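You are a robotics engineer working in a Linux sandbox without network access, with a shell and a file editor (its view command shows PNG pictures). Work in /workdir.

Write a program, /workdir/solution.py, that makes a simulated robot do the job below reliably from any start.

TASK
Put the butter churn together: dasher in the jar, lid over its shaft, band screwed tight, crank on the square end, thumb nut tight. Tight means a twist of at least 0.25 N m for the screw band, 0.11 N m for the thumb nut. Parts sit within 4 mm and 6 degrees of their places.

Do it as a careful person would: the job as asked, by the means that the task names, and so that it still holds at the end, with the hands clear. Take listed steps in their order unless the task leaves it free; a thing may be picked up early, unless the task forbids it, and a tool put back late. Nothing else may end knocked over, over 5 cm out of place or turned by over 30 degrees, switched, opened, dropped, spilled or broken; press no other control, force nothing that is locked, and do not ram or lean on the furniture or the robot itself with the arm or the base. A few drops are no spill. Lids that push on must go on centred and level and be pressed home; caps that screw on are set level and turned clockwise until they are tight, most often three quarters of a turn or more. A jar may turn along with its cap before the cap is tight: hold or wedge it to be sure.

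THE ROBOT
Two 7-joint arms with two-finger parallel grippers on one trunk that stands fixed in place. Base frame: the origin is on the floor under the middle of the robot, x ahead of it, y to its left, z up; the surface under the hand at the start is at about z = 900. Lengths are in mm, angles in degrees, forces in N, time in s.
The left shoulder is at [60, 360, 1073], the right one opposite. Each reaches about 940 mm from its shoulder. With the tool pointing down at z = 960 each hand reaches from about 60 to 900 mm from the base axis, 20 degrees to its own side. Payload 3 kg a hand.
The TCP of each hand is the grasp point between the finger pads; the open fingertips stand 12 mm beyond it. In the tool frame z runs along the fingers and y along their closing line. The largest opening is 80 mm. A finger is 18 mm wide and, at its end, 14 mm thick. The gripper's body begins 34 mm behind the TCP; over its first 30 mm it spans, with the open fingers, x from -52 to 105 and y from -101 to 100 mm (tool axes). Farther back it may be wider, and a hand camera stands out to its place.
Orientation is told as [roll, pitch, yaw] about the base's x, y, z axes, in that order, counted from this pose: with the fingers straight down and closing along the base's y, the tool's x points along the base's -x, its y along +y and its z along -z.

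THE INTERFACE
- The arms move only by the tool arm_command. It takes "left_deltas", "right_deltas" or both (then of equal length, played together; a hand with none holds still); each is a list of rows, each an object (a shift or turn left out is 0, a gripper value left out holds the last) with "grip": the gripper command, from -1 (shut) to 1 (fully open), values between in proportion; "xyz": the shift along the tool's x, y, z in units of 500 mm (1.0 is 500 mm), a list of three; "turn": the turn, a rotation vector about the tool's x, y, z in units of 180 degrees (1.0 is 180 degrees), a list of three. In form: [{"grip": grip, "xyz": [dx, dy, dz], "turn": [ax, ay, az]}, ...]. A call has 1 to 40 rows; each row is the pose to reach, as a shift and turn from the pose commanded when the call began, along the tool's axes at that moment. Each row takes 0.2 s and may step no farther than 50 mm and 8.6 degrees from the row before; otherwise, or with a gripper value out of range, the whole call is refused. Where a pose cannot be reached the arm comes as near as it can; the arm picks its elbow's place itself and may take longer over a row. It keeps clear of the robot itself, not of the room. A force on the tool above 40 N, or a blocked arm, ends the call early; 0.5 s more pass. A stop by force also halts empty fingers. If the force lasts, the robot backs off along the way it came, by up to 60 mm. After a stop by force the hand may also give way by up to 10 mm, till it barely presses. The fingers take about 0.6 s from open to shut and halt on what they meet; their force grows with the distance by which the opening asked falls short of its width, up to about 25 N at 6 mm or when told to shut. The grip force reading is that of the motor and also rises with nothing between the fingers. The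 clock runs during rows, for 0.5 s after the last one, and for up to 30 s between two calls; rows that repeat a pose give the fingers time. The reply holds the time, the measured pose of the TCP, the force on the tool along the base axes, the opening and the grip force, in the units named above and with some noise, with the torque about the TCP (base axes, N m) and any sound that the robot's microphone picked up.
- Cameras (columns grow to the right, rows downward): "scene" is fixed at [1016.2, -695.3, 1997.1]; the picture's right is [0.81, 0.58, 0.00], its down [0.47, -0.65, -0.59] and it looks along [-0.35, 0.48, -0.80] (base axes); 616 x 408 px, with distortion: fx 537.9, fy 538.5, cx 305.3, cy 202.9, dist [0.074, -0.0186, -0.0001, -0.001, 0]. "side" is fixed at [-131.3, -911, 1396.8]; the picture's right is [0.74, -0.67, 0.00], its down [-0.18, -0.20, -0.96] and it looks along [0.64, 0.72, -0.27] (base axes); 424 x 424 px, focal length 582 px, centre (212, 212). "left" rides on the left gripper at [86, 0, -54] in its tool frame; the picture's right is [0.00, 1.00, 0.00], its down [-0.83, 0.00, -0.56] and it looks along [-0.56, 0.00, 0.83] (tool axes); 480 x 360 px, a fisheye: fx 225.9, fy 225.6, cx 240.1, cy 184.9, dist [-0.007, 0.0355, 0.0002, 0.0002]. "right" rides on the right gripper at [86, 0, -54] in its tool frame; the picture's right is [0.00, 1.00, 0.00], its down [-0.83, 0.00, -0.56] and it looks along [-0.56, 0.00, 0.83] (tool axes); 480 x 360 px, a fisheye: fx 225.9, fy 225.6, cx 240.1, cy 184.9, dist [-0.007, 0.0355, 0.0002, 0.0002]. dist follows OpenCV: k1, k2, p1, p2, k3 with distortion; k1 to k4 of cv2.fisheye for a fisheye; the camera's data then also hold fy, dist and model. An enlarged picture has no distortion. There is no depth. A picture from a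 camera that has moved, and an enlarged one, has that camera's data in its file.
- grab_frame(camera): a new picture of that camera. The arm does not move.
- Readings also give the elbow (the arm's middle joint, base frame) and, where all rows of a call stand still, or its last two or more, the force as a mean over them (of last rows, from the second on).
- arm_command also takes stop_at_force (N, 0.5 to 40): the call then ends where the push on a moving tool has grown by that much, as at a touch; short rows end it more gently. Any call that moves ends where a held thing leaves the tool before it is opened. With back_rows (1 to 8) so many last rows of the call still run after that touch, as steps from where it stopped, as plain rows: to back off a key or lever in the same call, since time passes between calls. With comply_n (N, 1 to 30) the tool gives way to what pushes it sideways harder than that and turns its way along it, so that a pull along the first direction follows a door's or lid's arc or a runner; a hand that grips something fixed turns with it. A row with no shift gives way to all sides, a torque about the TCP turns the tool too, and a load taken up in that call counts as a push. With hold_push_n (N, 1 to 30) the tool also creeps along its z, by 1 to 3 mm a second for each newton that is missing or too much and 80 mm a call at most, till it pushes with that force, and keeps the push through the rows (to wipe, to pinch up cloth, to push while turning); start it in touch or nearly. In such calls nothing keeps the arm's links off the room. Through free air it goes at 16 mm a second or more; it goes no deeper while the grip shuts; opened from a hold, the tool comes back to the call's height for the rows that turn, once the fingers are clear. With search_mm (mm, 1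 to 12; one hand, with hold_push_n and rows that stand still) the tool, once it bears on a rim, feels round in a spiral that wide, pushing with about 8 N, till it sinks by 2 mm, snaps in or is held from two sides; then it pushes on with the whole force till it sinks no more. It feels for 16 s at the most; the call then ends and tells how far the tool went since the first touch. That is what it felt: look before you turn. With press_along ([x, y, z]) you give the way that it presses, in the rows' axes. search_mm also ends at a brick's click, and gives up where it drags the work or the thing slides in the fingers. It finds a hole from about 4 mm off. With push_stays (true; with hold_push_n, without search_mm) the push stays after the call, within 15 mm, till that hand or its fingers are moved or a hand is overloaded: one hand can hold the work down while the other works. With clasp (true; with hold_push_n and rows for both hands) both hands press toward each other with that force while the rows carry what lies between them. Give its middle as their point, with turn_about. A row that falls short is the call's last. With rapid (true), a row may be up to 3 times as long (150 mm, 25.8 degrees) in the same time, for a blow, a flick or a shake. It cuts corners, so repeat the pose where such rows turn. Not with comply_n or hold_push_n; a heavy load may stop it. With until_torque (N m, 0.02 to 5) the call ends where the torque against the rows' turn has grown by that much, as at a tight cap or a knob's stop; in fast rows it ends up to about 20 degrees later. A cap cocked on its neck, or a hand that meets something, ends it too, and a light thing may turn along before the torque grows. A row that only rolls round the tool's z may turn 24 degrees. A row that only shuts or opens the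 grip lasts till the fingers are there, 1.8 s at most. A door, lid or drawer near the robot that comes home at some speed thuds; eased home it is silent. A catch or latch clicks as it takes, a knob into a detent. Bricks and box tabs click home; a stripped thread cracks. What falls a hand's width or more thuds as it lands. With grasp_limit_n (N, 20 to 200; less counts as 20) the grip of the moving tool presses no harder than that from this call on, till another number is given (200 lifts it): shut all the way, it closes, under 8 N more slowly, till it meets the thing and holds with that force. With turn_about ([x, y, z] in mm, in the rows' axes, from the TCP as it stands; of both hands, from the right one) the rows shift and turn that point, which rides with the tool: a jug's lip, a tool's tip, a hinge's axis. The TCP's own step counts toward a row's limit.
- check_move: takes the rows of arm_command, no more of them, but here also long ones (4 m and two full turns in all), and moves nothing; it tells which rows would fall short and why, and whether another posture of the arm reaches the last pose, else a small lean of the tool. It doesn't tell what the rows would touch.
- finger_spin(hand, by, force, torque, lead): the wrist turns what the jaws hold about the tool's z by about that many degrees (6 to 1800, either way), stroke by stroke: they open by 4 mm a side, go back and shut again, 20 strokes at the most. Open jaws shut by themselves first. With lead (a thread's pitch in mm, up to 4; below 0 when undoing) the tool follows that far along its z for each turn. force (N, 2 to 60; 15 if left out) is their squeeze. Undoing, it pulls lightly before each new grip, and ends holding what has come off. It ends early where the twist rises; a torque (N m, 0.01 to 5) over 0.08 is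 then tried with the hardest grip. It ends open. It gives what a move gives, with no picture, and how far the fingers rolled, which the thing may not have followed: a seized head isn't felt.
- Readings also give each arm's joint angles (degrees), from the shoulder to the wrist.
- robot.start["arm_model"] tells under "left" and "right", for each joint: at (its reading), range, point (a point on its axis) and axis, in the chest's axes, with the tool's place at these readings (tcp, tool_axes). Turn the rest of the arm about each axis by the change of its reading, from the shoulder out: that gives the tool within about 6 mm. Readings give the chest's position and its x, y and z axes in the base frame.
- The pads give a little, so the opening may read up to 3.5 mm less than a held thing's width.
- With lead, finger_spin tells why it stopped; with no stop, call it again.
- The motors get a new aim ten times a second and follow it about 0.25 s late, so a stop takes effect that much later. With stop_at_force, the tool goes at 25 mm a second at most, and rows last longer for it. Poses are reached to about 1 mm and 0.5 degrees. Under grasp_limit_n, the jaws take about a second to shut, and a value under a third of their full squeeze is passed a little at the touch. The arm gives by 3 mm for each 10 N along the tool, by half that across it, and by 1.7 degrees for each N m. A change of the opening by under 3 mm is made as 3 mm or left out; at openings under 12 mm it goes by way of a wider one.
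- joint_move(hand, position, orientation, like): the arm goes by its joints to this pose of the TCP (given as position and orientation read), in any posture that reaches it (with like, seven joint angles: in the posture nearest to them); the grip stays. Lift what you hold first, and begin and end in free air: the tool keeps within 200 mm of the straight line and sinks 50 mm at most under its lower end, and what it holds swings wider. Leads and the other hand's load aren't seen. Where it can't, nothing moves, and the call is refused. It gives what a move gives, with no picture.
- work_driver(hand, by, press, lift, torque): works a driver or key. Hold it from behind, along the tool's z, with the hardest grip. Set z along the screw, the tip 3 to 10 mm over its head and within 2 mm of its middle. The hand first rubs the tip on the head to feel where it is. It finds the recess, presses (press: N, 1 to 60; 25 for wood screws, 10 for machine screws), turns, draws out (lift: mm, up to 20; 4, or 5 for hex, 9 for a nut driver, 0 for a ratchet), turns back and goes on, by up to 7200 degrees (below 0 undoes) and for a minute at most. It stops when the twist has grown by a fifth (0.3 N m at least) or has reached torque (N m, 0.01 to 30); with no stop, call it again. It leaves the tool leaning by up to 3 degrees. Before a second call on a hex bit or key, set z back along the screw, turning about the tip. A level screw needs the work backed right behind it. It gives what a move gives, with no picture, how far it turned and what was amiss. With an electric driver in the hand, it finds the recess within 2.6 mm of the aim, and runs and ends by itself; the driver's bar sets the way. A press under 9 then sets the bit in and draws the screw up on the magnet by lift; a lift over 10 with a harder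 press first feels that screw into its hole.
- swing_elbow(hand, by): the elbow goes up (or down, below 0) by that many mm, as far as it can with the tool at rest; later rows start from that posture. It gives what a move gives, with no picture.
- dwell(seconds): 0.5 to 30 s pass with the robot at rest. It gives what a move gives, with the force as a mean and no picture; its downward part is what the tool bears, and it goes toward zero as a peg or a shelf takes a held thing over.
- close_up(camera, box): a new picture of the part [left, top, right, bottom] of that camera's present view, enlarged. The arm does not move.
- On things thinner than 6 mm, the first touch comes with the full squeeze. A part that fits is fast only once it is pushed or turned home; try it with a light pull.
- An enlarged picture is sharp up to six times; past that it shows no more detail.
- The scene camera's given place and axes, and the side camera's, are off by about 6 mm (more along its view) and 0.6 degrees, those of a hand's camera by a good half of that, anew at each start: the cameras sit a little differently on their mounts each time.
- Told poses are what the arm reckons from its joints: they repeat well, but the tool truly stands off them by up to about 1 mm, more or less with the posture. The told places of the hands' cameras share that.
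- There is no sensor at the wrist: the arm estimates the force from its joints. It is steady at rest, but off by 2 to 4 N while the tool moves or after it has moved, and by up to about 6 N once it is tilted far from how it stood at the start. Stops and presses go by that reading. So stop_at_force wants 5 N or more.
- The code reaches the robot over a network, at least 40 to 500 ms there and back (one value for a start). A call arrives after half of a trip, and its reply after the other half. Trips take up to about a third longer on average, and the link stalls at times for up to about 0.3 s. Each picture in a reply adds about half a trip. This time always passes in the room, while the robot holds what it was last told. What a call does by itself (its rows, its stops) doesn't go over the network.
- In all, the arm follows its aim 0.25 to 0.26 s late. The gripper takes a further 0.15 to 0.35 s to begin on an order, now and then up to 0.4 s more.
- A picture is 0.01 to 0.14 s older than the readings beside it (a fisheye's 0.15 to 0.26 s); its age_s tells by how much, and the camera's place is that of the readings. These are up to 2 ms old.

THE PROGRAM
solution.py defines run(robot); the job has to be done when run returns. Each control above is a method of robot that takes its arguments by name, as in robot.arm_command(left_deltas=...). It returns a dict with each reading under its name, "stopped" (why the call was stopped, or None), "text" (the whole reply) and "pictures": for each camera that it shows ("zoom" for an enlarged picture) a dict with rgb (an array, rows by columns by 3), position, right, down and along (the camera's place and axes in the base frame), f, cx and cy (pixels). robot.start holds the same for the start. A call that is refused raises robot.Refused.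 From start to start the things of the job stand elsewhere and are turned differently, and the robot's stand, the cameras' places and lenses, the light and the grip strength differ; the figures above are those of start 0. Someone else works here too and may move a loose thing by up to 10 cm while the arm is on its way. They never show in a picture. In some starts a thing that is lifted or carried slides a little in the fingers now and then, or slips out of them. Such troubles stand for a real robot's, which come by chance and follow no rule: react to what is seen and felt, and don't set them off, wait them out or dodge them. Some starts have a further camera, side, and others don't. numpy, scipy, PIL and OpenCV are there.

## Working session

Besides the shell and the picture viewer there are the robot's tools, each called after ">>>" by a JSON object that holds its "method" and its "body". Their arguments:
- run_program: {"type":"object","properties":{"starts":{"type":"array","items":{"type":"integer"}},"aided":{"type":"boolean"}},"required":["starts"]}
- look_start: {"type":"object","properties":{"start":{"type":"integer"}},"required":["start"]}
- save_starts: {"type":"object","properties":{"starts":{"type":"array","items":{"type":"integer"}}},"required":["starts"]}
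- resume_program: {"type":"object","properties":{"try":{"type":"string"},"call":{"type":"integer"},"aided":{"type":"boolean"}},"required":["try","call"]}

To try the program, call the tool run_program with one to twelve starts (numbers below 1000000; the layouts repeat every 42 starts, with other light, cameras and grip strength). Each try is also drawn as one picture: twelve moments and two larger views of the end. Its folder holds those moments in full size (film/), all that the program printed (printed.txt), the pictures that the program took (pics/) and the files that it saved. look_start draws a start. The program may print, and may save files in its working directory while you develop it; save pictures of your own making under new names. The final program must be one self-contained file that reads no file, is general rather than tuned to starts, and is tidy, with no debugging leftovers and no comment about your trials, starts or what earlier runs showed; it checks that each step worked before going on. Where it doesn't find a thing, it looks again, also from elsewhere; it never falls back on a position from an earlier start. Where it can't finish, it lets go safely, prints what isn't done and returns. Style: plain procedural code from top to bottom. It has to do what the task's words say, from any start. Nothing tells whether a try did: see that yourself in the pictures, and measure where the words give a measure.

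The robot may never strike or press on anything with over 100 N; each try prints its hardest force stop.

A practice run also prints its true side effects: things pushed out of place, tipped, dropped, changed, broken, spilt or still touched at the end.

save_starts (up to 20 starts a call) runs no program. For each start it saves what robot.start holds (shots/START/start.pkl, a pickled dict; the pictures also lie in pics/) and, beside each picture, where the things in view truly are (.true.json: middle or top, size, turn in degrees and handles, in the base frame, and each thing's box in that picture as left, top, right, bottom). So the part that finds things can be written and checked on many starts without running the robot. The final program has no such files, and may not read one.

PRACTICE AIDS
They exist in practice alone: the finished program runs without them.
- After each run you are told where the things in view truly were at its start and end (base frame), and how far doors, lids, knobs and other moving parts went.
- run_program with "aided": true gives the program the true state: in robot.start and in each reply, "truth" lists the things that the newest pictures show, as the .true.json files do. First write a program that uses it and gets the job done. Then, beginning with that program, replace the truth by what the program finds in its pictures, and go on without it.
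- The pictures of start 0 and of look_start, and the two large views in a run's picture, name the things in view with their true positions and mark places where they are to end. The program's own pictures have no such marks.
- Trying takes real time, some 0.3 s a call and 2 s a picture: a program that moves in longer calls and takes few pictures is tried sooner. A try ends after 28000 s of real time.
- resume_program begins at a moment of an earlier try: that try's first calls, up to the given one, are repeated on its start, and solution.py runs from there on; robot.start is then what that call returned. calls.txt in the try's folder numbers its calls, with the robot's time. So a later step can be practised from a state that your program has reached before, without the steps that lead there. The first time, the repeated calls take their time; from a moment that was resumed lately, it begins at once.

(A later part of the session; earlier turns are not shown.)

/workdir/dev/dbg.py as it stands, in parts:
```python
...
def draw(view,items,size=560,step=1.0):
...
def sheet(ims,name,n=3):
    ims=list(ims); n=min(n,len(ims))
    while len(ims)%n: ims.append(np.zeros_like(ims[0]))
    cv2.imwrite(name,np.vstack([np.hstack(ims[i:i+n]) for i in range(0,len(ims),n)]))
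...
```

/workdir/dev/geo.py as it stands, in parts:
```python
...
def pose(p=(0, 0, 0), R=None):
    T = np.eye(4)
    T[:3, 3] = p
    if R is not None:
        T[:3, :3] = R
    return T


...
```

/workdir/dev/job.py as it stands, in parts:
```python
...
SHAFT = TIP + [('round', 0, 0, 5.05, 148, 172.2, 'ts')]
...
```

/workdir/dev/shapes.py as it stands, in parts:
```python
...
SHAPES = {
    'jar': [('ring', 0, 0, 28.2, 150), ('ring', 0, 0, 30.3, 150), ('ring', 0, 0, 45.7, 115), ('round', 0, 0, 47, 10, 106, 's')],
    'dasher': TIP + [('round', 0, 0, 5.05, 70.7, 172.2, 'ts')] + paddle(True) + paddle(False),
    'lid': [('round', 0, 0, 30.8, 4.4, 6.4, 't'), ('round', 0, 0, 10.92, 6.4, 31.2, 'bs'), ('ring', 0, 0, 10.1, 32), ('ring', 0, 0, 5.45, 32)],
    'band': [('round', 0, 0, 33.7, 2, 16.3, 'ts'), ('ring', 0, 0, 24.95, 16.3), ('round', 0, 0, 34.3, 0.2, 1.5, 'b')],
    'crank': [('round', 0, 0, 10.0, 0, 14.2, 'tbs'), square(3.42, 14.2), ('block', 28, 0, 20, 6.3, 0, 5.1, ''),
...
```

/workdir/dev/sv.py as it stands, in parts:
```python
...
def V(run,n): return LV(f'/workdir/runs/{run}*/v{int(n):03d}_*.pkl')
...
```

```bash
cd /workdir/dev; cat job.py dev.py
```

```text
# ---------------------------------------------------------------- finding and measuring the parts

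# Where the left hand looks the counter over from, as x, y, yaw and lean; the right hand mirrors it.
SURVEY = [(480, 160, 0, 0), (450, 380, 0, 0), (660, 380, 0, 0), (660, 160, 0, 0),
          (700, 330, -110, -15), (760, 340, -175, -30), (790, 135, -190, -30), (590, 170, -190, -30)]

# The least edge score at which a part counts as found from afar.
FOUND = {'jar': 0.3, 'dasher': 0.42, 'lid': 0.5, 'band': 0.5, 'crank': 0.45, 'nut': 0.4}

# What is looked at to aim a part, in the frame of the part that guides it.
SHAFT = TIP + [('round', 0, 0, 5.05, 148, 172.2, 'ts')]
SIGHTS = {'dasher': SHAPES['jar'], 'lid': SHAFT, 'band': SHAPES['lid'][1:] + raised_shape(TIP[:2], -137.9),
          'crank': TIP + [('round', 0, 0, 5.05, 170, 172.2, 't')], 'nut': TIP[:2] + [('round', 0, 0, 10, 173, 187, 'ts')]}


class Setback(Exception):
    """A step did not go as meant."""


def go(hand, targets, opening=None, **options):
    if not move(hand, targets, opening, **options):
        raise Setback('the %s hand did not get there (%s)' % (hand, STATE['read']['stopped'] or 'out of reach'))


def enter(hand, corners, opening=None, **options):
    """Move through corners by which the hand can back out again."""
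    for corner in corners:
        STATE['trails'].setdefault(hand, []).append(corner)
    go(hand, corners, opening, **options)


def park(hand):
    """Back out the way the hand came, and bring the arm to its easy posture at the parking place."""
    move(hand, STATE['trails'].pop(hand, [])[::-1] + [pose_of(PARKED[hand])])
    if abs(reading(hand, 'joint angles') - EASY_POSTURE).max() > 20:
        act('joint_move', hand=hand, position=PARKED[hand][:3].tolist(), orientation=[0.0, 0.0, PARKED[hand][3]], like=EASY_POSTURE)
        STATE['aims'].pop(hand, None)
    STATE['postures'][hand] = reading(hand, 'joint angles')


def move_churn(name, T):
    """Note a new pose of one of the churn's parts; the others keep to its axis."""
    for other in ['jar'] + STATE['fitted']:
        STATE['parts'][other] = pose(np.r_[T[:2, 3], STATE['parts'][other][2, 3]], STATE['parts'][other][:3, :3])
    STATE['parts'][name] = T


def churn_shape():
    """The round parts of the churn as far as it is put together, in the jar's frame."""
    pieces = {'dasher': SHAFT[:2] + SHAFT[3:], 'crank': SHAPES['crank'][:1]}
    jar = STATE['parts']['jar'][2, 3] if STATE['fitted'] else 0
    return SHAPES['jar'] + [piece for name in STATE['fitted'] for piece in raised_shape(pieces.get(name, SHAPES[name]), STATE['parts'][name][2, 3] - jar)]


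def look_over_counter(height):
    """Views of the counter from both hands as they sweep over it at this height."""
    views = []
    for x, y, yaw, lean in SURVEY:
        move_hands({hand: pose_of([x, s * y, STATE['floor'] + height, s * yaw, lean, 0]) for hand, s in zip(HANDS, (1, -1))}, 40, rest=2)
        for hand in HANDS:
            if np.allclose(STATE['mounts'][hand], np.eye(4)):
                calibrate(hand)
            views.append(hand_view(hand, act('grab_frame', camera=hand)['pictures'][hand]))
            keep(views[-1], hand, 'survey')  # dev
    move_hands({hand: pose_of(PARKED[hand]) for hand in HANDS})
    for hand in HANDS:
        park(hand)
    return views


def survey():
    """Find the jar, the loose parts and whatever else stands about. What is not found is looked for again from elsewhere."""
    views = []
    for height in (300, 270):
        views += look_over_counter(height)
        map_counter(views[-16:])
        before = [np.r_[STATE['parts']['jar'][:2, 3], STATE['floor']]] if STATE['parts'] else []
        found = {name: find(views, name, SHAPES[name]) for name in SEATS if name not in STATE['fitted']}
        found['jar'] = find(views, 'jar', churn_shape(), before)
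        missing = [name for name, (_, score) in found.items() if score < FOUND[name]]
        note('survey', *['%s %.0f,%.0f %.2f' % (name, T[0, 3], T[1, 3], score) for name, (T, score) in found.items()])  # dev
        if not missing:
            break
    if 'jar' in missing:
        raise Setback('the jar was not found')
    STATE['parts'] = {name: STATE['parts'][name] for name in STATE['fitted']}
    STATE['parts'].update({name: T for name, (T, _) in found.items() if name not in missing})
    move_churn('jar', found['jar'][0])
    STATE['clutter'] = clutter_around(STATE['parts'])


def look_at(hand, shape, T, border=10.0):
    return zoom(hand, apply(T, outline(shape, np.array([0.0, 200, 300]), 4)[0]), border)


def behind(view, names):
    """The view, with what these parts hide left out."""
    return dict(view, blockers=view['blockers'] + [(SHAPES[name], STATE['parts'][name]) for name in names])


def locate(views, shape, T, reach, turns=0, tilt=0.0):
    """Fit a shape that stands within so many mm and degrees of T. Returns its pose and how well the views bear it out."""
    grain = 1 if reach <= 6 else 2
    poses = [T @ pose(R=spin('z', a)) for a in np.arange(-turns, turns + 1, 5)]
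    T = search(views, shape, poses, grid([reach, reach, 0], grain), grain)[0]
    return fit(views, shape, T, np.array([3, 3, 2, tilt, tilt, 5 * (turns > 0)]))


def measure_held(view, hand, name):
    """Find how the part now sits in the fingers; it may have slid or swung between them."""
    shape, T, G = SHAPES[name], tool(hand), STATE['held'][2]
    still = fit([view], shape, T @ G, np.array([0.3, 0.3, 0.3, 0.6, 0.6, 1.5 * (name in ('crank', 'dasher'))]), 1.0 + (name == 'dasher'))[0]
    slid = search([view], shape, [T @ pose(R=spin('y', a)) @ G for a in range(-24, 25, 2)], grid([9, 0, 9], 1) @ T[:3, :3].T, 1)[0]
    slid = fit([view], shape, slid, np.array([2, 2, 2, 2, 2, 4 * (name in ('crank', 'dasher'))]))[0]
    scores = [search([view], shape, P, np.zeros((1, 3)), 0.5)[1] for P in (still, slid)]
    note('held', name, gap(T @ G, still), gap(T @ G, slid), np.array(scores))  # dev
    STATE['parts'][name] = slid if scores[1] > 1.2 * scores[0] else still
    STATE['held'] = (hand, name, inv(T) @ STATE['parts'][name])


# ---------------------------------------------------------------- taking and placing


def grip(hand, name, width):
    if not width - 4.5 < jaws(hand, 0) < width + 2:
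        raise Setback('the %s is not between the fingers as it should be' % name)
    note('grip', name, reading(hand, 'grip_width'), reading(hand, 'grip_force'))  # dev


def take(name, plan):
    """Come down on a part, aiming anew on the way, and grip it."""
    hand, P = plan['hand'], STATE['parts'][name]
    hold, start = pose_of(plan['hold']), pose_of(plan['start'])
    place, way_out = inv(P) @ hold, start[:3, 3] - hold[:3, 3]
    enter(hand, [pose_of(lifted(hand, plan['start'][None], STATE['floor'] + CRUISE)[0]), start], opening_for(plan['grip'][3]), rest=1)
    views, turns = [], 10 * (name in ('crank', 'dasher'))
    for share, reach in ((1, 12), (0.35, 3), (0, 2)):
        if share < 1:
            hold = P @ place if name == 'crank' else pose(hold[:3, 3] + P[:3, 3] - STATE['parts'][name][:3, 3], hold[:3, :3])
            STATE['parts'][name] = P
            go(hand, nudged(hold, np.r_[share * way_out, 0, 0, 0]), step=5, stop_at_force=9)
        views = views[-1:] + [look_at(hand, SHAPES[name], P, reach + 8)]
        P, support = locate(views, SHAPES[name], P, reach, turns)
        note('see', name, P, support)  # dev
        if support < 0.3:
            raise Setback('the %s is not where it was' % name)
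    STATE['trails'][hand][-1] = nudged(hold, np.r_[way_out, 0, 0, 0])
    grip(hand, name, plan['grip'][3])
    G = inv(tool(hand)) @ P
    G[1, 3] -= apply(G, plan['grip'][:3])[1]
    STATE['held'] = (hand, name, G)


def lower(hand, seat, entry, drift=np.zeros(3)):
    """Feel down to the tool pose seat, slowly where the part enters. Returns the height over seat at which it stops.

    The hand comes down beside seat by drift and takes that up over the last 30 mm.
    """
    height = np.inf
    for _ in range(4):
        heights = [tool(hand)[2, 3] - seat[2, 3]]
        while heights[-1] > -4:
            heights.append(heights[-1] - (5 if 12 < heights[-1] < entry - 28 else 1.6))
        rows = [nudged(seat, np.r_[drift * np.clip((z - 8) / 22, 0, 1) + [0, 0, z], 0, 0, 0]) for z in heights[1:]]
        all(send({hand: rows[k:k + 40]}, stop_at_force=6) for k in range(0, len(rows), 40))
        before, height = height, tool(hand)[2, 3] - seat[2, 3]
        note('lower', round(height, 1), reading(hand, 'force'), reading(hand, 'grip_width'))  # dev
        if reading(hand, 'grip_width') < 4:
            raise Setback('the part slipped out of the fingers')
        if height < 2 or height > before - 1:
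            break
    return height


def let_go(hand, width):
    jaws(hand, opening_for(width))
    STATE['held'] = None


def set_down(name, plan):
    """Stand the held part on the counter."""
    hand = plan['hand']
    go(hand, raised(plan['goal'] @ inv(STATE['held'][2]), 25), step=20, rest=1)
    measure_held(look_at(hand, SHAPES[name], tool(hand) @ STATE['held'][2]), hand, name)
    seat = plan['goal'] @ inv(STATE['held'][2])
    go(hand, raised(seat, 14), step=5)
    if lower(hand, seat, 0) > 6:
        raise Setback('something is in the way of the %s' % name)
    let_go(hand, plan['grip'][3])
    STATE['parts'][name] = plan['goal']


def aim_at_seat(name, plan):
    """Look at the held part and its guide from two sides and from straight above. Returns the tool pose at the seat."""
    hand, (guide, entry, seat) = plan['hand'], SEATS[name]
    turn = inv(STATE['parts'][guide]) @ plan['goal'] if name == 'crank' else None
    looks = [(45, 20, entry + 30), (45, -20, entry + 30), (0, 0, entry + 10)] + [(0, 0, 20)] * (name == 'band')
    views, target = [], plan['goal'] @ inv(STATE['held'][2])
    for back, side, height in looks:
        go(hand, nudged(target, np.r_[-back * unit(target[:3, 0] * [1, 1, 0]) + side * target[:3, 1] + [0, 0, height - seat], 0, 0, 0]), step=20, rest=1)
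        top = apply(STATE['parts'][guide], outline(SIGHTS[name], np.array([0.0, 200, 300]), 4)[0])
        view = zoom(hand, np.vstack([top[top[:, 2] > top[:, 2].max() - 60], apply(tool(hand) @ STATE['held'][2], surface(SHAPES[name]))]), 6 if views else 14)
        measure_held(view, hand, name)
        views.append(behind(view, [name] * (name != 'band')))
        T, support = locate(views, SIGHTS[name], STATE['parts'][guide], 3 if views[1:] else 12, 45 * (name in ('lid', 'crank')) * (len(views) == 1) + 5 * (name == 'crank'))
        note('see', guide, T, support)  # dev
        if support < 0.25:
            raise Setback('the churn is not where it was')
        move_churn(guide, T)
        target = (T @ turn if name == 'crank' else pose(raised(T, seat)[:3, 3], plan['goal'][:3, :3])) @ inv(STATE['held'][2])
    return target, views


def check_seat(name, hand, seat):
    """Rise from a part that was let go of, and see that it sits at its height and level."""
    guide, entry, height = SEATS[name]
    expected, views = STATE['parts'][name], []
    shape = SHAFT if name == 'dasher' else SHAPES[name]
    over = raised(seat, 40 if name in ('dasher', 'crank', 'nut') else entry - height + 10)
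    for T in (over, look_pose(over)):
        go(hand, T, step=20, rest=1)
        views.append(behind(look_at(hand, shape, expected), [other for other in STATE['fitted'] if other != 'band']))
    T, support = locate(views, shape, expected, 4, 10 * (name in ('dasher', 'crank')), 0 if name in ('dasher', 'nut') else 4)
    over_guide = T[2, 3] - STATE['parts'][guide][2, 3] - height
    note('seated', name, T, support, 'over %.1f' % over_guide)  # dev
    if support < 0.3 or over_guide > 3.5 or tilt_of(T) > (11 if name == 'crank' else 5):
        raise Setback('the %s does not sit right' % name)
    STATE['fitted'].append(name)
    move_churn(name, pose(T[:3, 3], spin('z', yaw_of(T))))


def fit_on(name, plan):
    """Bring the held part down onto its seat on the churn and let go."""
    hand, (guide, entry, height) = plan['hand'], SEATS[name]
    jar = STATE['parts']['jar']
    for attempt in range(3):
        seat, views = aim_at_seat(name, plan)
        drift = np.zeros(3)
        if name == 'lid':
            mouth, support = locate(views[:2], SHAPES['jar'], STATE['parts']['jar'], 4)
            note('see', 'jar', mouth, support)  # dev
            drift = np.clip(STATE['parts'][guide][:3, 3] - mouth[:3, 3], -3, 3) * [1, 1, 0]
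            seat = nudged(seat, np.r_[-drift, 0, 0, 0])
        if lower(hand, seat, entry - height, drift) < 3.5:
            break
        go(hand, raised(tool(hand), entry - height + 12 - (tool(hand)[2, 3] - seat[2, 3])), step=10)
    else:
        raise Setback('the %s does not go down onto its seat' % name)
    STATE['parts'][name] = tool(hand) @ STATE['held'][2]
    let_go(hand, plan['grip'][3])
    check_seat(name, hand, tool(hand))


def carry(name, plan):
    """Carry the held part to where the plan takes it, and leave it there."""
    hand = plan['hand']
    go(hand, STATE['trails'].pop(hand, [])[-1:] + [pose_of(plan['high']), pose_of(plan['near'])], step=30)
    STATE['trails'][hand] = [pose_of(plan['near'])]
    (set_down if plan.get('relay') else fit_on)(name, plan)
    park(hand)


def run_errand(name):
    """Take a loose part and fit it, or stand it where it can better be taken from."""
    if name not in STATE['parts']:
        raise Setback('the %s was not found' % name)
    plan = plan_errand(name, [way for grip in GRIPS[name] for hand in HANDS for way in ways_to_take(name, grip, hand)])
    if not plan:
        raise Setback('there is no clear way to take the %s' % name)
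    note('PLAN', name, plan['hand'], 'relay' * ('relay' in plan), round(plan['cost']), plan['hold'][:5].round(), plan['seat'][:5].round(), np.round(plan['dbg']))  # dev
    STATE['failed'].append(plan['hold'])
    take(name, plan)
    carry(name, plan)
    STATE['failed'].pop()


# ---------------------------------------------------------------- screwing tight


def stroke(name, arc, yaw, span, push=0, **options):
    """Grip the band or the nut at this yaw, turn it clockwise, let go and swing back. Tells whether the turn ran to its end."""
    hand, width, first = arc['hand'], GRIPS[name][0][3], stroke_pose(name, yaw, arc['lean'])
    go(hand, first, step=10)
    grip(hand, name, width)
    rows = [turned(first, STATE['parts'][name][:3, 3], -a) for a in np.linspace(0, span, max(int(span / 7.9) + 2, 9))[1:]]
    if push:
        options.update(hold_push_n=push, press_along=(first[:3, :3].T @ [0, 0, -1]).tolist())
    whole = send({hand: [first] * (4 if push else 0) + rows}, **options)
    note('stroke', round(span), whole, gap(first, tool(hand))[[0, 1, 2, 5]], reading(hand, 'force'), reading(hand, 'moment')[2], rel(name))  # dev
    jaws(hand, opening_for(width) if name == 'band' else 33)
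    go(hand, [raised(tool(hand), first[2, 3] - tool(hand)[2, 3]), first], rest=1)
    return whole


def follow_churn(hand, name, pointer):
    """Measure the band or the nut anew, and return by how many degrees the pointer (dasher or crank) has turned clockwise."""
    shape, period = (TIP, 90) if pointer == 'dasher' else (SHAPES['crank'], 360)
    before = STATE['parts'][pointer]
    view = look_at(hand, SHAPES['band'] + raised_shape(TIP, -131), STATE['parts'][name]) if name == 'band' else zoom(hand, before[None, :3, 3] + [0, 0, 15], 70)
    T, support = locate([behind(view, ['lid', 'dasher'] * (name == 'band'))], SHAPES[name], STATE['parts'][name], 5)
    if support < 0.25:
        raise Setback('the %s is not where it was' % name)
    move_churn(name, T)
    STATE['parts'][pointer], support2 = locate([behind(view, ['nut'] * (name == 'nut'))], shape, STATE['parts'][pointer], 1, period // 2)
    note('follow', name, T, support, STATE['parts'][pointer], support2)  # dev
    return (yaw_of(before) - yaw_of(STATE['parts'][pointer]) + 10) % period - 10


def come_to_turn(name, arc, pointer):
    """Bring the turning hand down around the band or the nut."""
    hand = arc['hand']
    enter(hand, [pose_of(arc['high']), raised(stroke_pose(name, arc['yaw'], arc['lean']), 70)], opening_for(GRIPS[name][0][3]))
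    for height in (25, 0):
        go(hand, raised(stroke_pose(name, arc['yaw'], arc['lean']), height), step=5, stop_at_force=9)
        follow_churn(hand, name, pointer)


def tighten_band():
    """Turn the band until the jar turns along, and then on with the jar wedged against the counter by a hard push.

    The dasher stands in the jar, so its square end shows when the jar turns.
    """
    arc = plan_band()
    if not arc:
        raise Setback('there is no room to turn the band')
    note('PLAN band', arc['hand'], arc['lean'], arc['yaw'], arc['span'])  # dev
    come_to_turn('band', arc, 'dasher')
    for span, push, most in ((arc['span'], 12, 900), (30, 25, 300)):
        for _ in range(most // span):
            stroke('band', arc, arc['yaw'], span, push)
            if follow_churn(arc['hand'], 'band', 'dasher') > 10:
                break
        else:
            raise Setback('the band does not get tight')
    park(arc['hand'])


def tighten_nut():
    """Run the nut down until the crank turns along, bring the knob round to the other hand, and tighten while that holds it."""
    pair = plan_nut()
    if not pair:
        raise Setback('there is no room to turn the nut')
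    arc, hold = pair
    hand, helper = arc['hand'], hold['hand']
    note('PLAN nut', hand, arc['lean'], arc['yaw'], arc['span'], hold['azimuth'], hold['lean'], hold['lead'])  # dev
    come_to_turn('nut', arc, 'crank')
    span, down = arc['span'], False
    for _ in range(3600 // span):
        stroke('nut', arc, arc['yaw'], span, 9)
        down |= follow_churn(hand, 'nut', 'crank') > 20
        to_go = (yaw_of(STATE['parts']['crank']) - hold['azimuth'] + 10) % 360 - 10
        if down and to_go < 10:
            break
        span = min(arc['span'], to_go) if down else span
    else:
        raise Setback('the nut does not run down')
    yaw = hold['azimuth'] + to_go + hold['lead']
    go(hand, stroke_pose('nut', yaw, arc['lean']))
    knob = knob_pose(hold['azimuth'] + to_go, hold['lean'])
    enter(helper, [pose_of(hold['high']), knob @ pose([0, 0, -70])], 40)
    go(helper, knob, step=5, stop_at_force=9)
    stops = 0
    for count in range(16):
        go(helper, knob, 21)
        stops = 0 if stroke('nut', arc, yaw, 30, until_torque=0.3 if count < 10 else 0.22) else stops + 1
        if stops == 3:
            break
    jaws(helper, 40)
    park(helper)
    park(hand)
    if stops < 3:
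        raise Setback('the nut does not get tight')


# ---------------------------------------------------------------- the job


def recover():
    """After a setback: stand down what is held, withdraw both hands and look the counter over again."""
    if STATE['held'] and reading(STATE['held'][0], 'grip_width') > 4:
        hand, name, G = STATE['held']
        move(hand, STATE['trails'].pop(hand, [])[::-1], step=20)
        STATE['parts'][name], here = tool(hand) @ G, stance_of(hand, tool(hand))
        plan = plan_relay(name, [{'hand': hand, 'grip': GRIPS[name][0], 'cost': 0, 'start': here, 'hold': here, 'q': reading(hand, 'joint angles')}])
        if plan:
            carry(name, plan)
    STATE['held'] = None
    for hand in HANDS:
        jaws(hand, min(80, reading(hand, 'grip_width') + 20))
        park(hand)
    survey()


def run(robot):
    begin(robot)
    survey()
    checkpoint('survey')  # dev
    for name in SEATS:
        for attempt in range(5):
            try:
                while name not in STATE['fitted']:
                    run_errand(name)
                if name in ('band', 'nut'):
                    (tighten_band if name == 'band' else tighten_nut)()
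                break
            except Setback as why:
                note('SETBACK', why)  # dev
                tell()  # dev
                return  # dev
                recover()
        checkpoint(name)  # dev
    tell()  # dev

import pickle, types
np.set_printoptions(suppress=True, linewidth=250, precision=2)
LOG = []
def note(*a):
    out = []
    for x in a:
        if isinstance(x, np.ndarray) and x.shape == (4, 4): x = '(%.1f %.1f %.1f y%.1f t%.1f)' % (*x[:3, 3], yaw_of(x), tilt_of(x))
        elif isinstance(x, (float, np.floating)) or (isinstance(x, np.ndarray) and x.ndim == 0): x = '%.2f' % x
        out.append(str(x))
    line = '%d c%d v%d ' % (STATE['read']['time_s'], STATE.get('calls', 0), STATE.get('n', 0)) + ' '.join(out)
    with open('log.txt', 'a') as f: f.write(line + '\n')
    if a[0] in ('SETBACK', 'SOUND'): print(line)
def heard(reply):
    STATE['calls'] = STATE.get('calls', 0) + 1
    for t in reply.get('truth') or []:
        if t['name'] != 'lid': STATE.setdefault('truth', {})[t['name'].split()[-1]] = t
    for l in reply['text'].split('\n'):
        if any(w in l.lower() for w in ('sound', 'thud', 'crack', 'click', 'microphone', 'heard')): note('SOUND', l[:150])
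def rel(name):
    T = STATE.get('truth', {}); a = {'band': 'jar', 'nut': 'crank'}[name]
    return '' if name not in T or a not in T else 'rel %.0f %s %.0f' % ((T[name]['yaw'] - T[a]['yaw']) % 360, a, T[a]['yaw'])
def tell():
    act('grab_frame', camera='scene'); T = STATE.get('truth', {})
    note('TRUTH', ' '.join(f"{k}{[int(x) for x in T[k]['centre']]}y{T[k]['yaw']:.0f}t{T[k]['tilt']}" for k in SHAPES if k in T))
def keep(v, hand, name='z'):
    STATE['n'] = STATE.get('n', 0) + 1
    pickle.dump(dict(v, tool=tool(hand), tone=None, hand=hand, width=float(reading(hand, 'grip_width')), parts=dict(STATE['parts']), held=STATE['held']), open('v%03d_%s.pkl' % (STATE['n'], name), 'wb'))
    return v
def checkpoint(name):
    note('CHECKPOINT', name)
    pickle.dump({k: v for k, v in STATE.items() if k != 'robot'}, open('state_%s.pkl' % name, 'wb'))
```

```bash
cd /workdir; cat runs/034_start0/log.txt | cut -c1-220; echo; cat runs/034_start20/log.txt | cut -c1-220; ls runs/034_start0 | head -20; cat dev/sv.py
```

```text
35 c30 v18 survey dasher 789,-10 0.58 lid 673,146 0.85 band 714,-316 0.85 crank 704,-186 0.70 nut 770,-103 0.60 jar 663,-11 0.40
35 c30 v18 CHECKPOINT survey
35 c30 v18 PLAN dasher right  3 [ 788.  -11. 1069.   40.   30.] [ 662.  -12. 1075.   33.   30.] [30. 25.]
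61 c32 v19 see dasher (789.3 -9.7 901.7 y14.5 t0.0) 0.91
65 c34 v20 see dasher (789.3 -9.6 901.2 y14.5 t0.0) 0.92
68 c36 v21 see dasher (789.0 -9.7 901.7 y14.4 t0.0) 0.93
71 c37 v21 grip dasher 9.20 25.00
75 c40 v22 held dasher [ 0.07 -0.08  0.18  0.02  0.06  0.01] [ 0.38  0.36 -0.27 -0.07  0.35 -0.03] [0.76 0.77]
75 c40 v22 see jar (663.4 -11.2 899.2 y5.0 t0.0) 0.89
78 c42 v23 held dasher [-0.27  0.14  0.11  0.09 -0.26 -0.15] [-1.15 -0.31  1.79  0.33 -0.66  0.03] [0.76 0.76]
78 c42 v23 see jar (663.1 -10.8 899.0 y5.0 t0.0) 0.85
81 c44 v24 held dasher [-0.1  -0.03  0.11  0.02 -0.09  0.17] [ 0.05  0.28 -0.61 -0.22  0.46  0.16] [0.76 0.78]
81 c44 v24 see jar (662.8 -10.7 899.1 y5.0 t0.0) 0.85
96 c46 v24 lower 3.40 [-1.9 -1.4  2.7] 9.20
97 c47 v24 lower 3.50 [-2.1 -0.4  1.9] 9.20
103 c50 v25 held dasher [ 0.04 -0.43 -0.08 -0.01 -0.13 -0.02] [-0.04 -0.59 -0.98 -0.52  0.64 -0.2 ] [0.74 0.75]
103 c50 v25 see jar (663.4 -11.0 898.4 y5.0 t0.0) 0.88
106 c52 v26 held dasher [-0.04 -0.29  0.07 -0.02 -0.03  0.09] [-0.1  -0.19 -0.59 -0.38  0.65 -0.04] [0.74 0.76]
106 c52 v26 see jar (663.0 -10.4 899.2 y5.0 t0.0) 0.86
109 c54 v27 held dasher [-0.31  0.29  0.16 -0.15 -0.02 -0.36] [-1.02  0.01  1.07 -0.12  0.03 -0.18] [0.75 0.75]
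109 c54 v27 see jar (662.2 -10.5 899.4 y5.0 t0.0) 0.85
123 c56 v27 lower 3.40 [-1.5 -2.2  0.9] 9.20
125 c57 v27 lower 3.40 [0.  1.2 1.4] 9.20
130 c62 v29 seated dasher (661.6 -11.6 907.7 y6.5 t0.1) 0.84 over 1.6
135 c63 v29 CHECKPOINT dasher
135 c63 v29 PLAN lid left  0 [ 673.  146.  931. -140.   -0.] [ 662.  -12. 1076. -134.   -0.] [30. 28.]
149 c65 v30 see lid (672.8 145.1 900.9 y-0.0 t0.0) 0.92
153 c67 v31 see lid (672.8 145.1 900.9 y-0.0 t0.0) 0.86
156 c69 v32 see lid (672.6 144.8 900.2 y-0.0 t0.0) 0.89
159 c70 v32 grip lid 21.60 25.00
164 c73 v33 held lid [ 0.46 -1.03  0.15  0.71  0.23  0.  ] [ 0.52 -1.42  0.14  0.02  0.1   0.  ] [0.75 0.78]
164 c73 v33 see dasher (673.1 -9.6 907.8 y18.3 t0.0) 0.58
167 c75 v34 held lid [ 0.13  0.12 -0.54 -0.62  0.04  0.  ] [ 0.06 -0.06 -0.81 -0.69 -0.25  0.  ] [0.79 0.79]
167 c75 v34 see dasher (669.9 -10.9 907.8 y18.3 t0.0) 0.62
169 c77 v35 held lid [-0.08  0.04  0.22  0.1  -0.01 -0.  ] [ 0.05  0.04  0.29 -0.   -0.16 -0.  ] [0.76 0.77]
169 c77 v35 see dasher (669.9 -11.0 907.7 y18.3 t0.0) 0.65
169 c77 v35 see jar (665.6 -10.4 896.9 y5.0 t0.0) 0.74
178 c78 v35 lower 4.30 [0.3 0.9 1.7] 21.60
180 c79 v35 lower 4.20 [0.4 1.9 1.8] 21.60
183 c82 v36 held lid [ 0.05 -0.18  0.4   0.36 -0.35 -0.  ] [ 0.7   0.07  0.66  0.48 -1.2   0.01] [0.75 0.78]
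183 c82 v36 see dasher (664.8 -12.2 907.1 y12.1 t0.0) 0.75
186 c84 v37 held lid [ 0.19  0.21 -0.47 -0.27  0.09  0.  ] [ 0.3   0.3  -0.73  0.25 -0.44  0.01] [0.75 0.76]
186 c84 v37 see dasher (663.6 -12.7 907.2 y12.1 t0.0) 0.89
188 c86 v38 held lid [-0.12  0.07 -0.28  0.11 -0.25 -0.  ] [-0.15  0.09 -0.45  0.39 -0.49  0.01] [0.77 0.79]
188 c86 v38 see dasher (663.5 -12.6 907.6 y12.1 t0.0) 0.88
188 c86 v38 see jar (661.9 -12.4 900.5 y5.0 t0.0) 0.80
198 c87 v38 lower -0.80 [1.3 0.9 1. ] 21.30
203 c92 v40 seated lid (662.2 -12.3 1045.3 y6.4 t0.5) 0.93 over -0.2
208 c93 v40 CHECKPOINT lid
208 c93 v40 PLAN band right  14 [ 713. -318.  917. -130.  -50.] [ 662.  -15. 1058.  -99.  -50.] [17. 26.]
222 c96 v41 see band (714.0 -317.5 898.7 y-5.0 t0.0) 1.00
226 c98 v42 see band (714.1 -317.7 899.0 y-5.0 t0.0) 0.99
229 c100 v43 see band (714.2 -317.6 899.2 y-5.0 t0.0) 0.99
231 c101 v43 grip band 68.30 24.70
237 c104 v44 held band [-0.14  0.4  -0.03 -0.24 -0.1   0.  ] [ 0.73  1.24 -0.28 -7.68  0.9  -0.06] [0.25 0.8 ]
237 c104 v44 see lid (663.0 -11.9 1045.9 y6.4 t0.0) 0.40
240 c106 v45 held band [ 0.21 -0.65  0.14  0.54  0.18 -0.  ] [ 0.35 -0.18  0.39  6.21 -1.46  0.02] [0.8  0.79]
240 c106 v45 see lid (662.7 -12.2 1045.7 y6.4 t0.0) 0.43
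242 c108 v46 held band [-0.18  0.32  0.06 -0.06 -0.19  0.  ] [-0.14  0.29  0.1  -0.35 -0.6  -0.02] [0.83 0.82]
242 c108 v46 see lid (662.8 -11.9 1045.0 y6.4 t0.0) 0.52
245 c110 v47 held band [-0.11  0.2   0.17  0.19 -0.11  0.  ] [ 0.03  0.8   0.57  7.18 -1.59  0.04] [0.88 0.87]
245 c110 v47 see lid (662.9 -11.7 1044.3 y6.4 t0.0) 0.57
249 c111 v47 lower 0.40 [ 0.7 -1.2 -1. ] 67.80
254 c116 v49 seated band (662.8 -12.0 1041.5 y26.7 t0.3) 0.94 over -0.1
261 c118 v49 PLAN band left -42 -110.00 140
268 c121 v50 follow band (662.5 -12.4 1041.8 y26.7 t0.0) 0.87 (663.4 -11.9 907.3 y-2.0 t0.0) 0.91
271 c123 v51 follow band (662.4 -12.5 1041.7 y26.7 t0.0) 0.93 (663.4 -11.9 907.3 y3.9 t0.0) 0.91
274 c125 v51 grip band 68.30 25.20
279 c126 v51 stroke 140 True [   0.2     5.75   -1.05 -139.9 ] [ 1.6  5.  11.1] 0.12 rel 1 jar -12
286 c129 v52 follow band (663.5 -12.0 1040.3 y26.7 t0.0) 0.94 (664.4 -11.6 907.0 y3.7 t0.0) 0.88
289 c131 v52 grip band 67.80 25.20
295 c132 v52 stroke 140 True [   1.5     5.71   -1.73 -139.4 ] [ 2.6  3.8 10.6] -0.12 rel 226 jar -16
301 c135 v53 follow band (666.1 -12.5 1038.9 y26.7 t0.0) 0.94 (667.2 -11.8 907.2 y0.8 t0.0) 0.95
304 c137 v53 grip band 68.00 24.70
310 c138 v53 stroke 140 True [   1.71    5.59   -2.53 -140.06] [ 2.9  3.8 12.1] 0.18 rel 88 jar -20
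316 c141 v54 follow band (668.7 -13.2 1037.3 y26.7 t0.0) 0.93 (669.8 -12.6 906.9 y-2.5 t0.0) 0.90
320 c143 v54 grip band 68.30 24.80
325 c144 v54 stroke 140 True [   0.48    3.75   -3.99 -140.03] [-0.2  0.7 11.3] 0.37 rel 29 jar -99
331 c147 v55 follow band (670.6 -17.7 1037.0 y26.7 t0.0) 0.94 (671.1 -18.3 907.0 y7.0 t0.0) 0.95
335 c149 v55 grip band 68.00 24.90
340 c150 v55 stroke 140 True [  -0.08    4.18   -6.12 -140.03] [-2.2  1.4 11.7] 0.32 rel 28 jar 129
347 c153 v56 follow band (671.6 -22.5 1036.7 y26.7 t0.0) 0.96 (670.7 -22.6 906.5 y-31.5 t0.0) 0.89
350 c155 v56 grip band 68.30 25.10
354 c156 v56 stroke 30 True [ -2.24  -1.24 -11.45 -29.57] [-3.   1.2 22.8] 0.51 rel 28 jar 103
357 c159 v57 follow band (672.9 -24.5 1036.5 y26.7 t0.0) 0.95 (672.0 -24.1 906.3 y-62.7 t0.0) 0.92
362 c160 v57 CHECKPOINT band
362 c160 v57 PLAN crank right  11 [ 704. -185.  917.  103.  -15.] [ 672.  -23. 1095.  117.  -15.] [21. 24.]
371 c162 v58 see crank (703.7 -186.1 902.1 y-76.4 t0.0) 0.94
375 c164 v59 see crank (703.7 -186.3 901.2 y-76.4 t0.0) 0.93
378 c166 v60 see crank (703.6 -186.2 901.0 y-76.6 t0.0) 0.89
381 c167 v60 grip crank 18.60 25.00
387 c170 v61 held crank [-0.1  -0.22 -0.14  0.    0.2   0.26] [-1.24 -0.33 -0.39  2.09  1.07  0.66] [0.47 0.81]
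387 c170 v61 see dasher (680.5 -37.2 906.5 y-91.7 t0.0) 0.35
389 c171 v61 SETBACK the right hand did not get there (out of reach)
389 c172 v61 TRUTH jar[673, -22, 975]y103t0 dasher[672, -22, 1006]y-150t0 lid[672, -22, 1061]y-30t0 band[673, -22, 1046]y131t0 crank[685, -21, 1153]y-83t1 nut[770, -102, 907]y-138t0

29 c30 v18 survey dasher 661,23 0.59 lid 550,129 0.78 band 546,-232 0.86 crank 579,-323 0.68 nut 527,-127 0.60 jar 538,12 0.34
29 c30 v18 CHECKPOINT survey
29 c30 v18 PLAN dasher left  2 [ 660.   23. 1069.   10.   15.] [ 537.   12. 1076.    2.   15.] [30. 34.]
58 c32 v19 see dasher (660.7 23.5 902.1 y53.4 t0.0) 0.90
62 c34 v20 see dasher (660.7 23.4 902.0 y53.4 t0.0) 0.89
65 c36 v21 see dasher (660.6 23.2 902.2 y53.3 t0.0) 0.87
67 c37 v21 grip dasher 9.10 42.50
70 c40 v22 held dasher [-0.01 -0.05  0.07 -0.   -0.04 -0.08] [ 0.59 -0.09 -1.15 -0.02  0.1  -0.1 ] [0.66 0.67]
70 c40 v22 see jar (538.7 13.2 897.6 y5.0 t0.0) 0.77
73 c42 v23 held dasher [-0.07  0.09  0.06  0.01 -0.06  0.09] [ 0.18  0.14 -1.26  0.03  0.44  0.15] [0.67 0.68]
73 c42 v23 see jar (539.0 13.1 896.2 y5.0 t0.0) 0.80
76 c44 v24 held dasher [ 0.16  0.1   0.04  0.04  0.08 -0.02] [ 1.08  0.16 -1.61  0.06  0.36  0.02] [0.65 0.67]
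76 c44 v24 see jar (539.0 13.0 896.0 y5.0 t0.0) 0.81
89 c46 v24 lower 13.80 [0.6 0.2 0.4] 8.80
90 c47 v24 lower 13.80 [1.  1.3 0.1] 8.80
95 c50 v25 held dasher [0.02 0.11 0.14 0.16 0.22 1.23] [-0.84  0.23 -8.25  0.19  0.72  1.41] [0.48 0.67]
95 c50 v25 see jar (539.2 12.6 896.1 y5.0 t0.0) 0.79
98 c52 v26 held dasher [-0.08 -0.06 -0.05 -0.06 -0.18  0.1 ] [-0.17 -0.09 -0.42 -0.06  0.09  0.09] [0.66 0.66]
98 c52 v26 see jar (539.4 13.5 896.1 y5.0 t0.0) 0.80
101 c54 v27 held dasher [-0.01  0.12 -0.13 -0.05 -0.28 -0.  ] [ 0.1   0.16 -0.95 -0.02  0.19  0.02] [0.65 0.67]
101 c54 v27 see jar (539.5 13.1 895.7 y5.0 t0.0) 0.80
114 c56 v27 lower 6.10 [0.9 0.3 1.5] 8.80
115 c57 v27 lower 6.00 [2.5 0.  0.7] 8.80
120 c60 v28 held dasher [-0.19 -0.25 -0.04  0.14 -0.14  0.04] [-2.79 -0.48  2.89  0.03  0.29 -0.07] [0.66 0.64]
120 c60 v28 see jar (539.1 12.5 895.8 y5.0 t0.0) 0.85
122 c62 v29 held dasher [-0.14  0.16  0.05 -0.19  0.19  0.01] [-1.46  0.25 -0.08 -0.15  1.36  0.09] [0.66 0.67]
122 c62 v29 see jar (539.4 13.3 895.7 y5.0 t0.0) 0.80
125 c64 v30 held dasher [-0.29 -0.04  0.02  0.04 -0.23  0.03] [-1.4  -0.05 -0.07  0.05  0.56  0.03] [0.64 0.65]
125 c64 v30 see jar (539.4 13.0 895.1 y5.0 t0.0) 0.81
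138 c66 v30 lower 6.80 [ 1.1 -0.8  1.2] 8.80
139 c67 v30 lower 6.90 [ 0.1 -2.8 -0.3] 8.80
143 c68 v30 SETBACK the dasher does not go down onto its seat
143 c69 v30 TRUTH jar[537, 13, 975]y52t0 dasher[540, 14, 1155]y135t2 lid[550, 129, 916]y-97t0 band[547, -232, 908]y21t0 crank[606, -314, 921]y20t0 nut[527, -127, 907]y67t0
calls.txt
film
film.png
log.txt
pics
printed.txt
solution.py
state_band.pkl
state_dasher.pkl
state_lid.pkl
state_survey.pkl
v001_z.pkl
v002_survey.pkl
v003_z.pkl
v004_survey.pkl
v005_survey.pkl
v006_survey.pkl
v007_survey.pkl
v008_survey.pkl
v009_survey.pkl
# usage: sv.py run cols size n[:shape@part,...] ...
import sys,pickle,glob,types
A=sys.argv[1:]
src=''.join(open('/workdir/dev/'+f+'.py').read() for f in 'head geo shapes vision arm motion scene plan job'.split())
exec(open('/workdir/dev/dbg.py').read()); exec(src)
def V(run,n): return LV(f'/workdir/runs/{run}*/v{int(n):03d}_*.pkl')
if A and A[0]!='x':
    ims=[]
    for a in A[3:]:
        run=A[0]
        if '/' in a: run,a=a.split('/')
        n,*names=a.split(':'); v=V(run,n); items=[]
        for nm in (names[0].split(',') if names else []):
            if nm=='held': items.append((SHAPES[v['held'][1]],v['tool']@v['held'][2]))
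            else: items.append((SHAPES[nm],v['parts'][nm]))
        im=draw(v,items,int(A[2]),1.5); cv2.putText(im,a,(5,18),0,.6,(0,255,255),2); ims.append(im)
    sheet(ims,'/workdir/v/a.png',int(A[1]))
```

```bash
cd /workdir/dev; cat dbg.py; cat > t30.py <<'E'
import sys; sys.argv=['x','x']
exec(open('sv.py').read())
ims=[]
for n,P in ((33,(673.1,-9.6,907.8)),(34,(669.9,-10.9,907.8)),(36,(664.8,-12.2,907.1)),(37,(663.6,-12.7,907.2))):
    v=V('034_start0',n)
    print(n, v['T'][:3,3], v['tool'][:3,3])
    ims.append(draw(v,[(SHAFT,pose(P)),(SHAPES['jar'],pose((662,-12,901)))],700,1.5))
sheet(ims,'/workdir/v/a.png',2)
E
python3 t30.py
```

```text
import sys,pickle,glob,json,os
exec(''.join(open('/workdir/dev/'+f+'.py').read() for f in ['head','geo','shapes','vision']))
def draw(view,items,size=560,step=1.0):
    im=view['rgb'][:,:,::-1].copy(); s=size/max(im.shape[:2]); im=cv2.resize(im,None,fx=s,fy=s,interpolation=cv2.INTER_CUBIC)
    for shape,T in items:
        p,n,k=visible_edges(view,shape,T,step)
        if not len(p): continue
        for u in project(view,apply(T,p)):
            cv2.circle(im,tuple(np.round(((u+.5)*s-.5)*16).astype(int)),14,(0,255,0),-1,cv2.LINE_AA,4)
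    c=np.zeros((size,size,3),np.uint8); c[:im.shape[0],:im.shape[1]]=im[:size,:size]
    return c
def sheet(ims,name,n=3):
    ims=list(ims); n=min(n,len(ims))
    while len(ims)%n: ims.append(np.zeros_like(ims[0]))
    cv2.imwrite(name,np.vstack([np.hstack(ims[i:i+n]) for i in range(0,len(ims),n)]))
def groups(view,shape,T,win=0.8):
    p,n,k=visible_edges(view,shape,T,0.7); sc=pixels_per_mm(view,apply(T,p.mean(0)))
    o,c=nearest_edges(view,project(view,apply(T,p)),n,win*sc)
    return ' '.join(f"{g:.1f}:{np.median(o[(k==g)&(c>.3)])/sc:+.2f}({(c[k==g]>.3).mean():.1f})" for g in np.unique(k) if ((k==g)&(c>.3)).sum()>2)
np.set_printoptions(suppress=True,precision=2,linewidth=170)
def fitdims(sets,fn,dims,wins=(2,1.5,1,.8,.6,.5,.4,.3,.3),dsig=None):
    """sets: list of [views,T,doubt]"""
    names=list(dims); x=np.array([dims[k] for k in names],float); x0=x.copy(); n=len(x)
    pri=[s[1].copy() for s in sets]
    sig=np.array([(dsig or {}).get(k,2.0) for k in names])
    for win in wins:
        H=np.zeros((n+6*len(sets),)*2); b=np.zeros(len(H))
        sh=fn(**dict(zip(names,x)))
        for si,(views,T,doubt) in enumerate(sets):
            for v in views:
                eye=apply(inv(T),v['T'][:3,3]); P,W,K=outline(sh,eye,0.6)
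                uv=project(v,apply(T,P)); al=project(v,apply(T,P+.1*W))-uv
                keep=~hidden(P,eye,sh)&unblocked(v,apply(T,P))&in_picture(v,uv); N=unit(al)@[[0,-1],[1,0]]
                sc=pixels_per_mm(v,apply(T,P[keep].mean(0))); span=max(win*sc,2.5)
                o,c=nearest_edges(v,uv[keep],N[keep],span)
                J=np.zeros((keep.sum(),len(H)))
                for j in range(n):
                    for e in (1e-4,-1e-4):
                        y=x.copy(); y[j]+=e; P2=outline(fn(**dict(zip(names,y))),eye,0.6)[0]
                        if len(P2)==len(P): J[:,j]=((project(v,apply(T,P2))-uv)*N).sum(1)[keep]/e; break
                for j,e in enumerate(np.eye(6)):
                    J[:,n+6*si+j]=((project(v,apply(nudged(T,.01*e),P))-uv)*N).sum(1)[keep]*100
                J/=span; m=o/span; w=c/(1+(m/.4)**2)
                H+=J.T@(w[:,None]*J); b+=J.T@(w*m)
            S=np.diag(1/np.maximum(doubt,1e-3)**2); i=slice(n+6*si,n+6*si+6); H[i,i]+=S; b[i]+=S@gap(T,pri[si])
        H[:n,:n]+=np.diag(1/sig**2); b[:n]+=(x0-x)/sig**2
        d=np.linalg.solve(H,b); x+=d[:n]
        for si,s in enumerate(sets): s[1]=nudged(s[1],d[n+6*si:n+6*si+6])
    out=dict(zip(names,np.round(x,2).tolist())); print(out); print([s[1][:3,3].round(2) for s in sets],[round(yaw_of(s[1]),1) for s in sets])
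    return fn(**out)
def LV(f):
    n,pic,C,Tt,w=pickle.load(open(glob.glob(f)[0],'rb')); v=make_view(pic,C,[(gripper_shape(w),Tt)]); v['tool']=Tt; return v
def LV(f):
    v=pickle.load(open(sorted(glob.glob(f))[0],'rb')); v['tone']=np.log(v['rgb'].astype(np.float32)+40); v['slopes']={}; return v
33 [ 704.71    5.25 1217.38] [ 644.6  -58.2 1163.3]
34 [ 686.71   37.16 1215.95] [ 626.7  -27.4 1163.6]
36 [ 704.21    6.35 1219.48] [ 644.2  -57.5 1164.8]
37 [ 678.8    34.56 1217.16] [ 619.   -30.1 1164.1]
```

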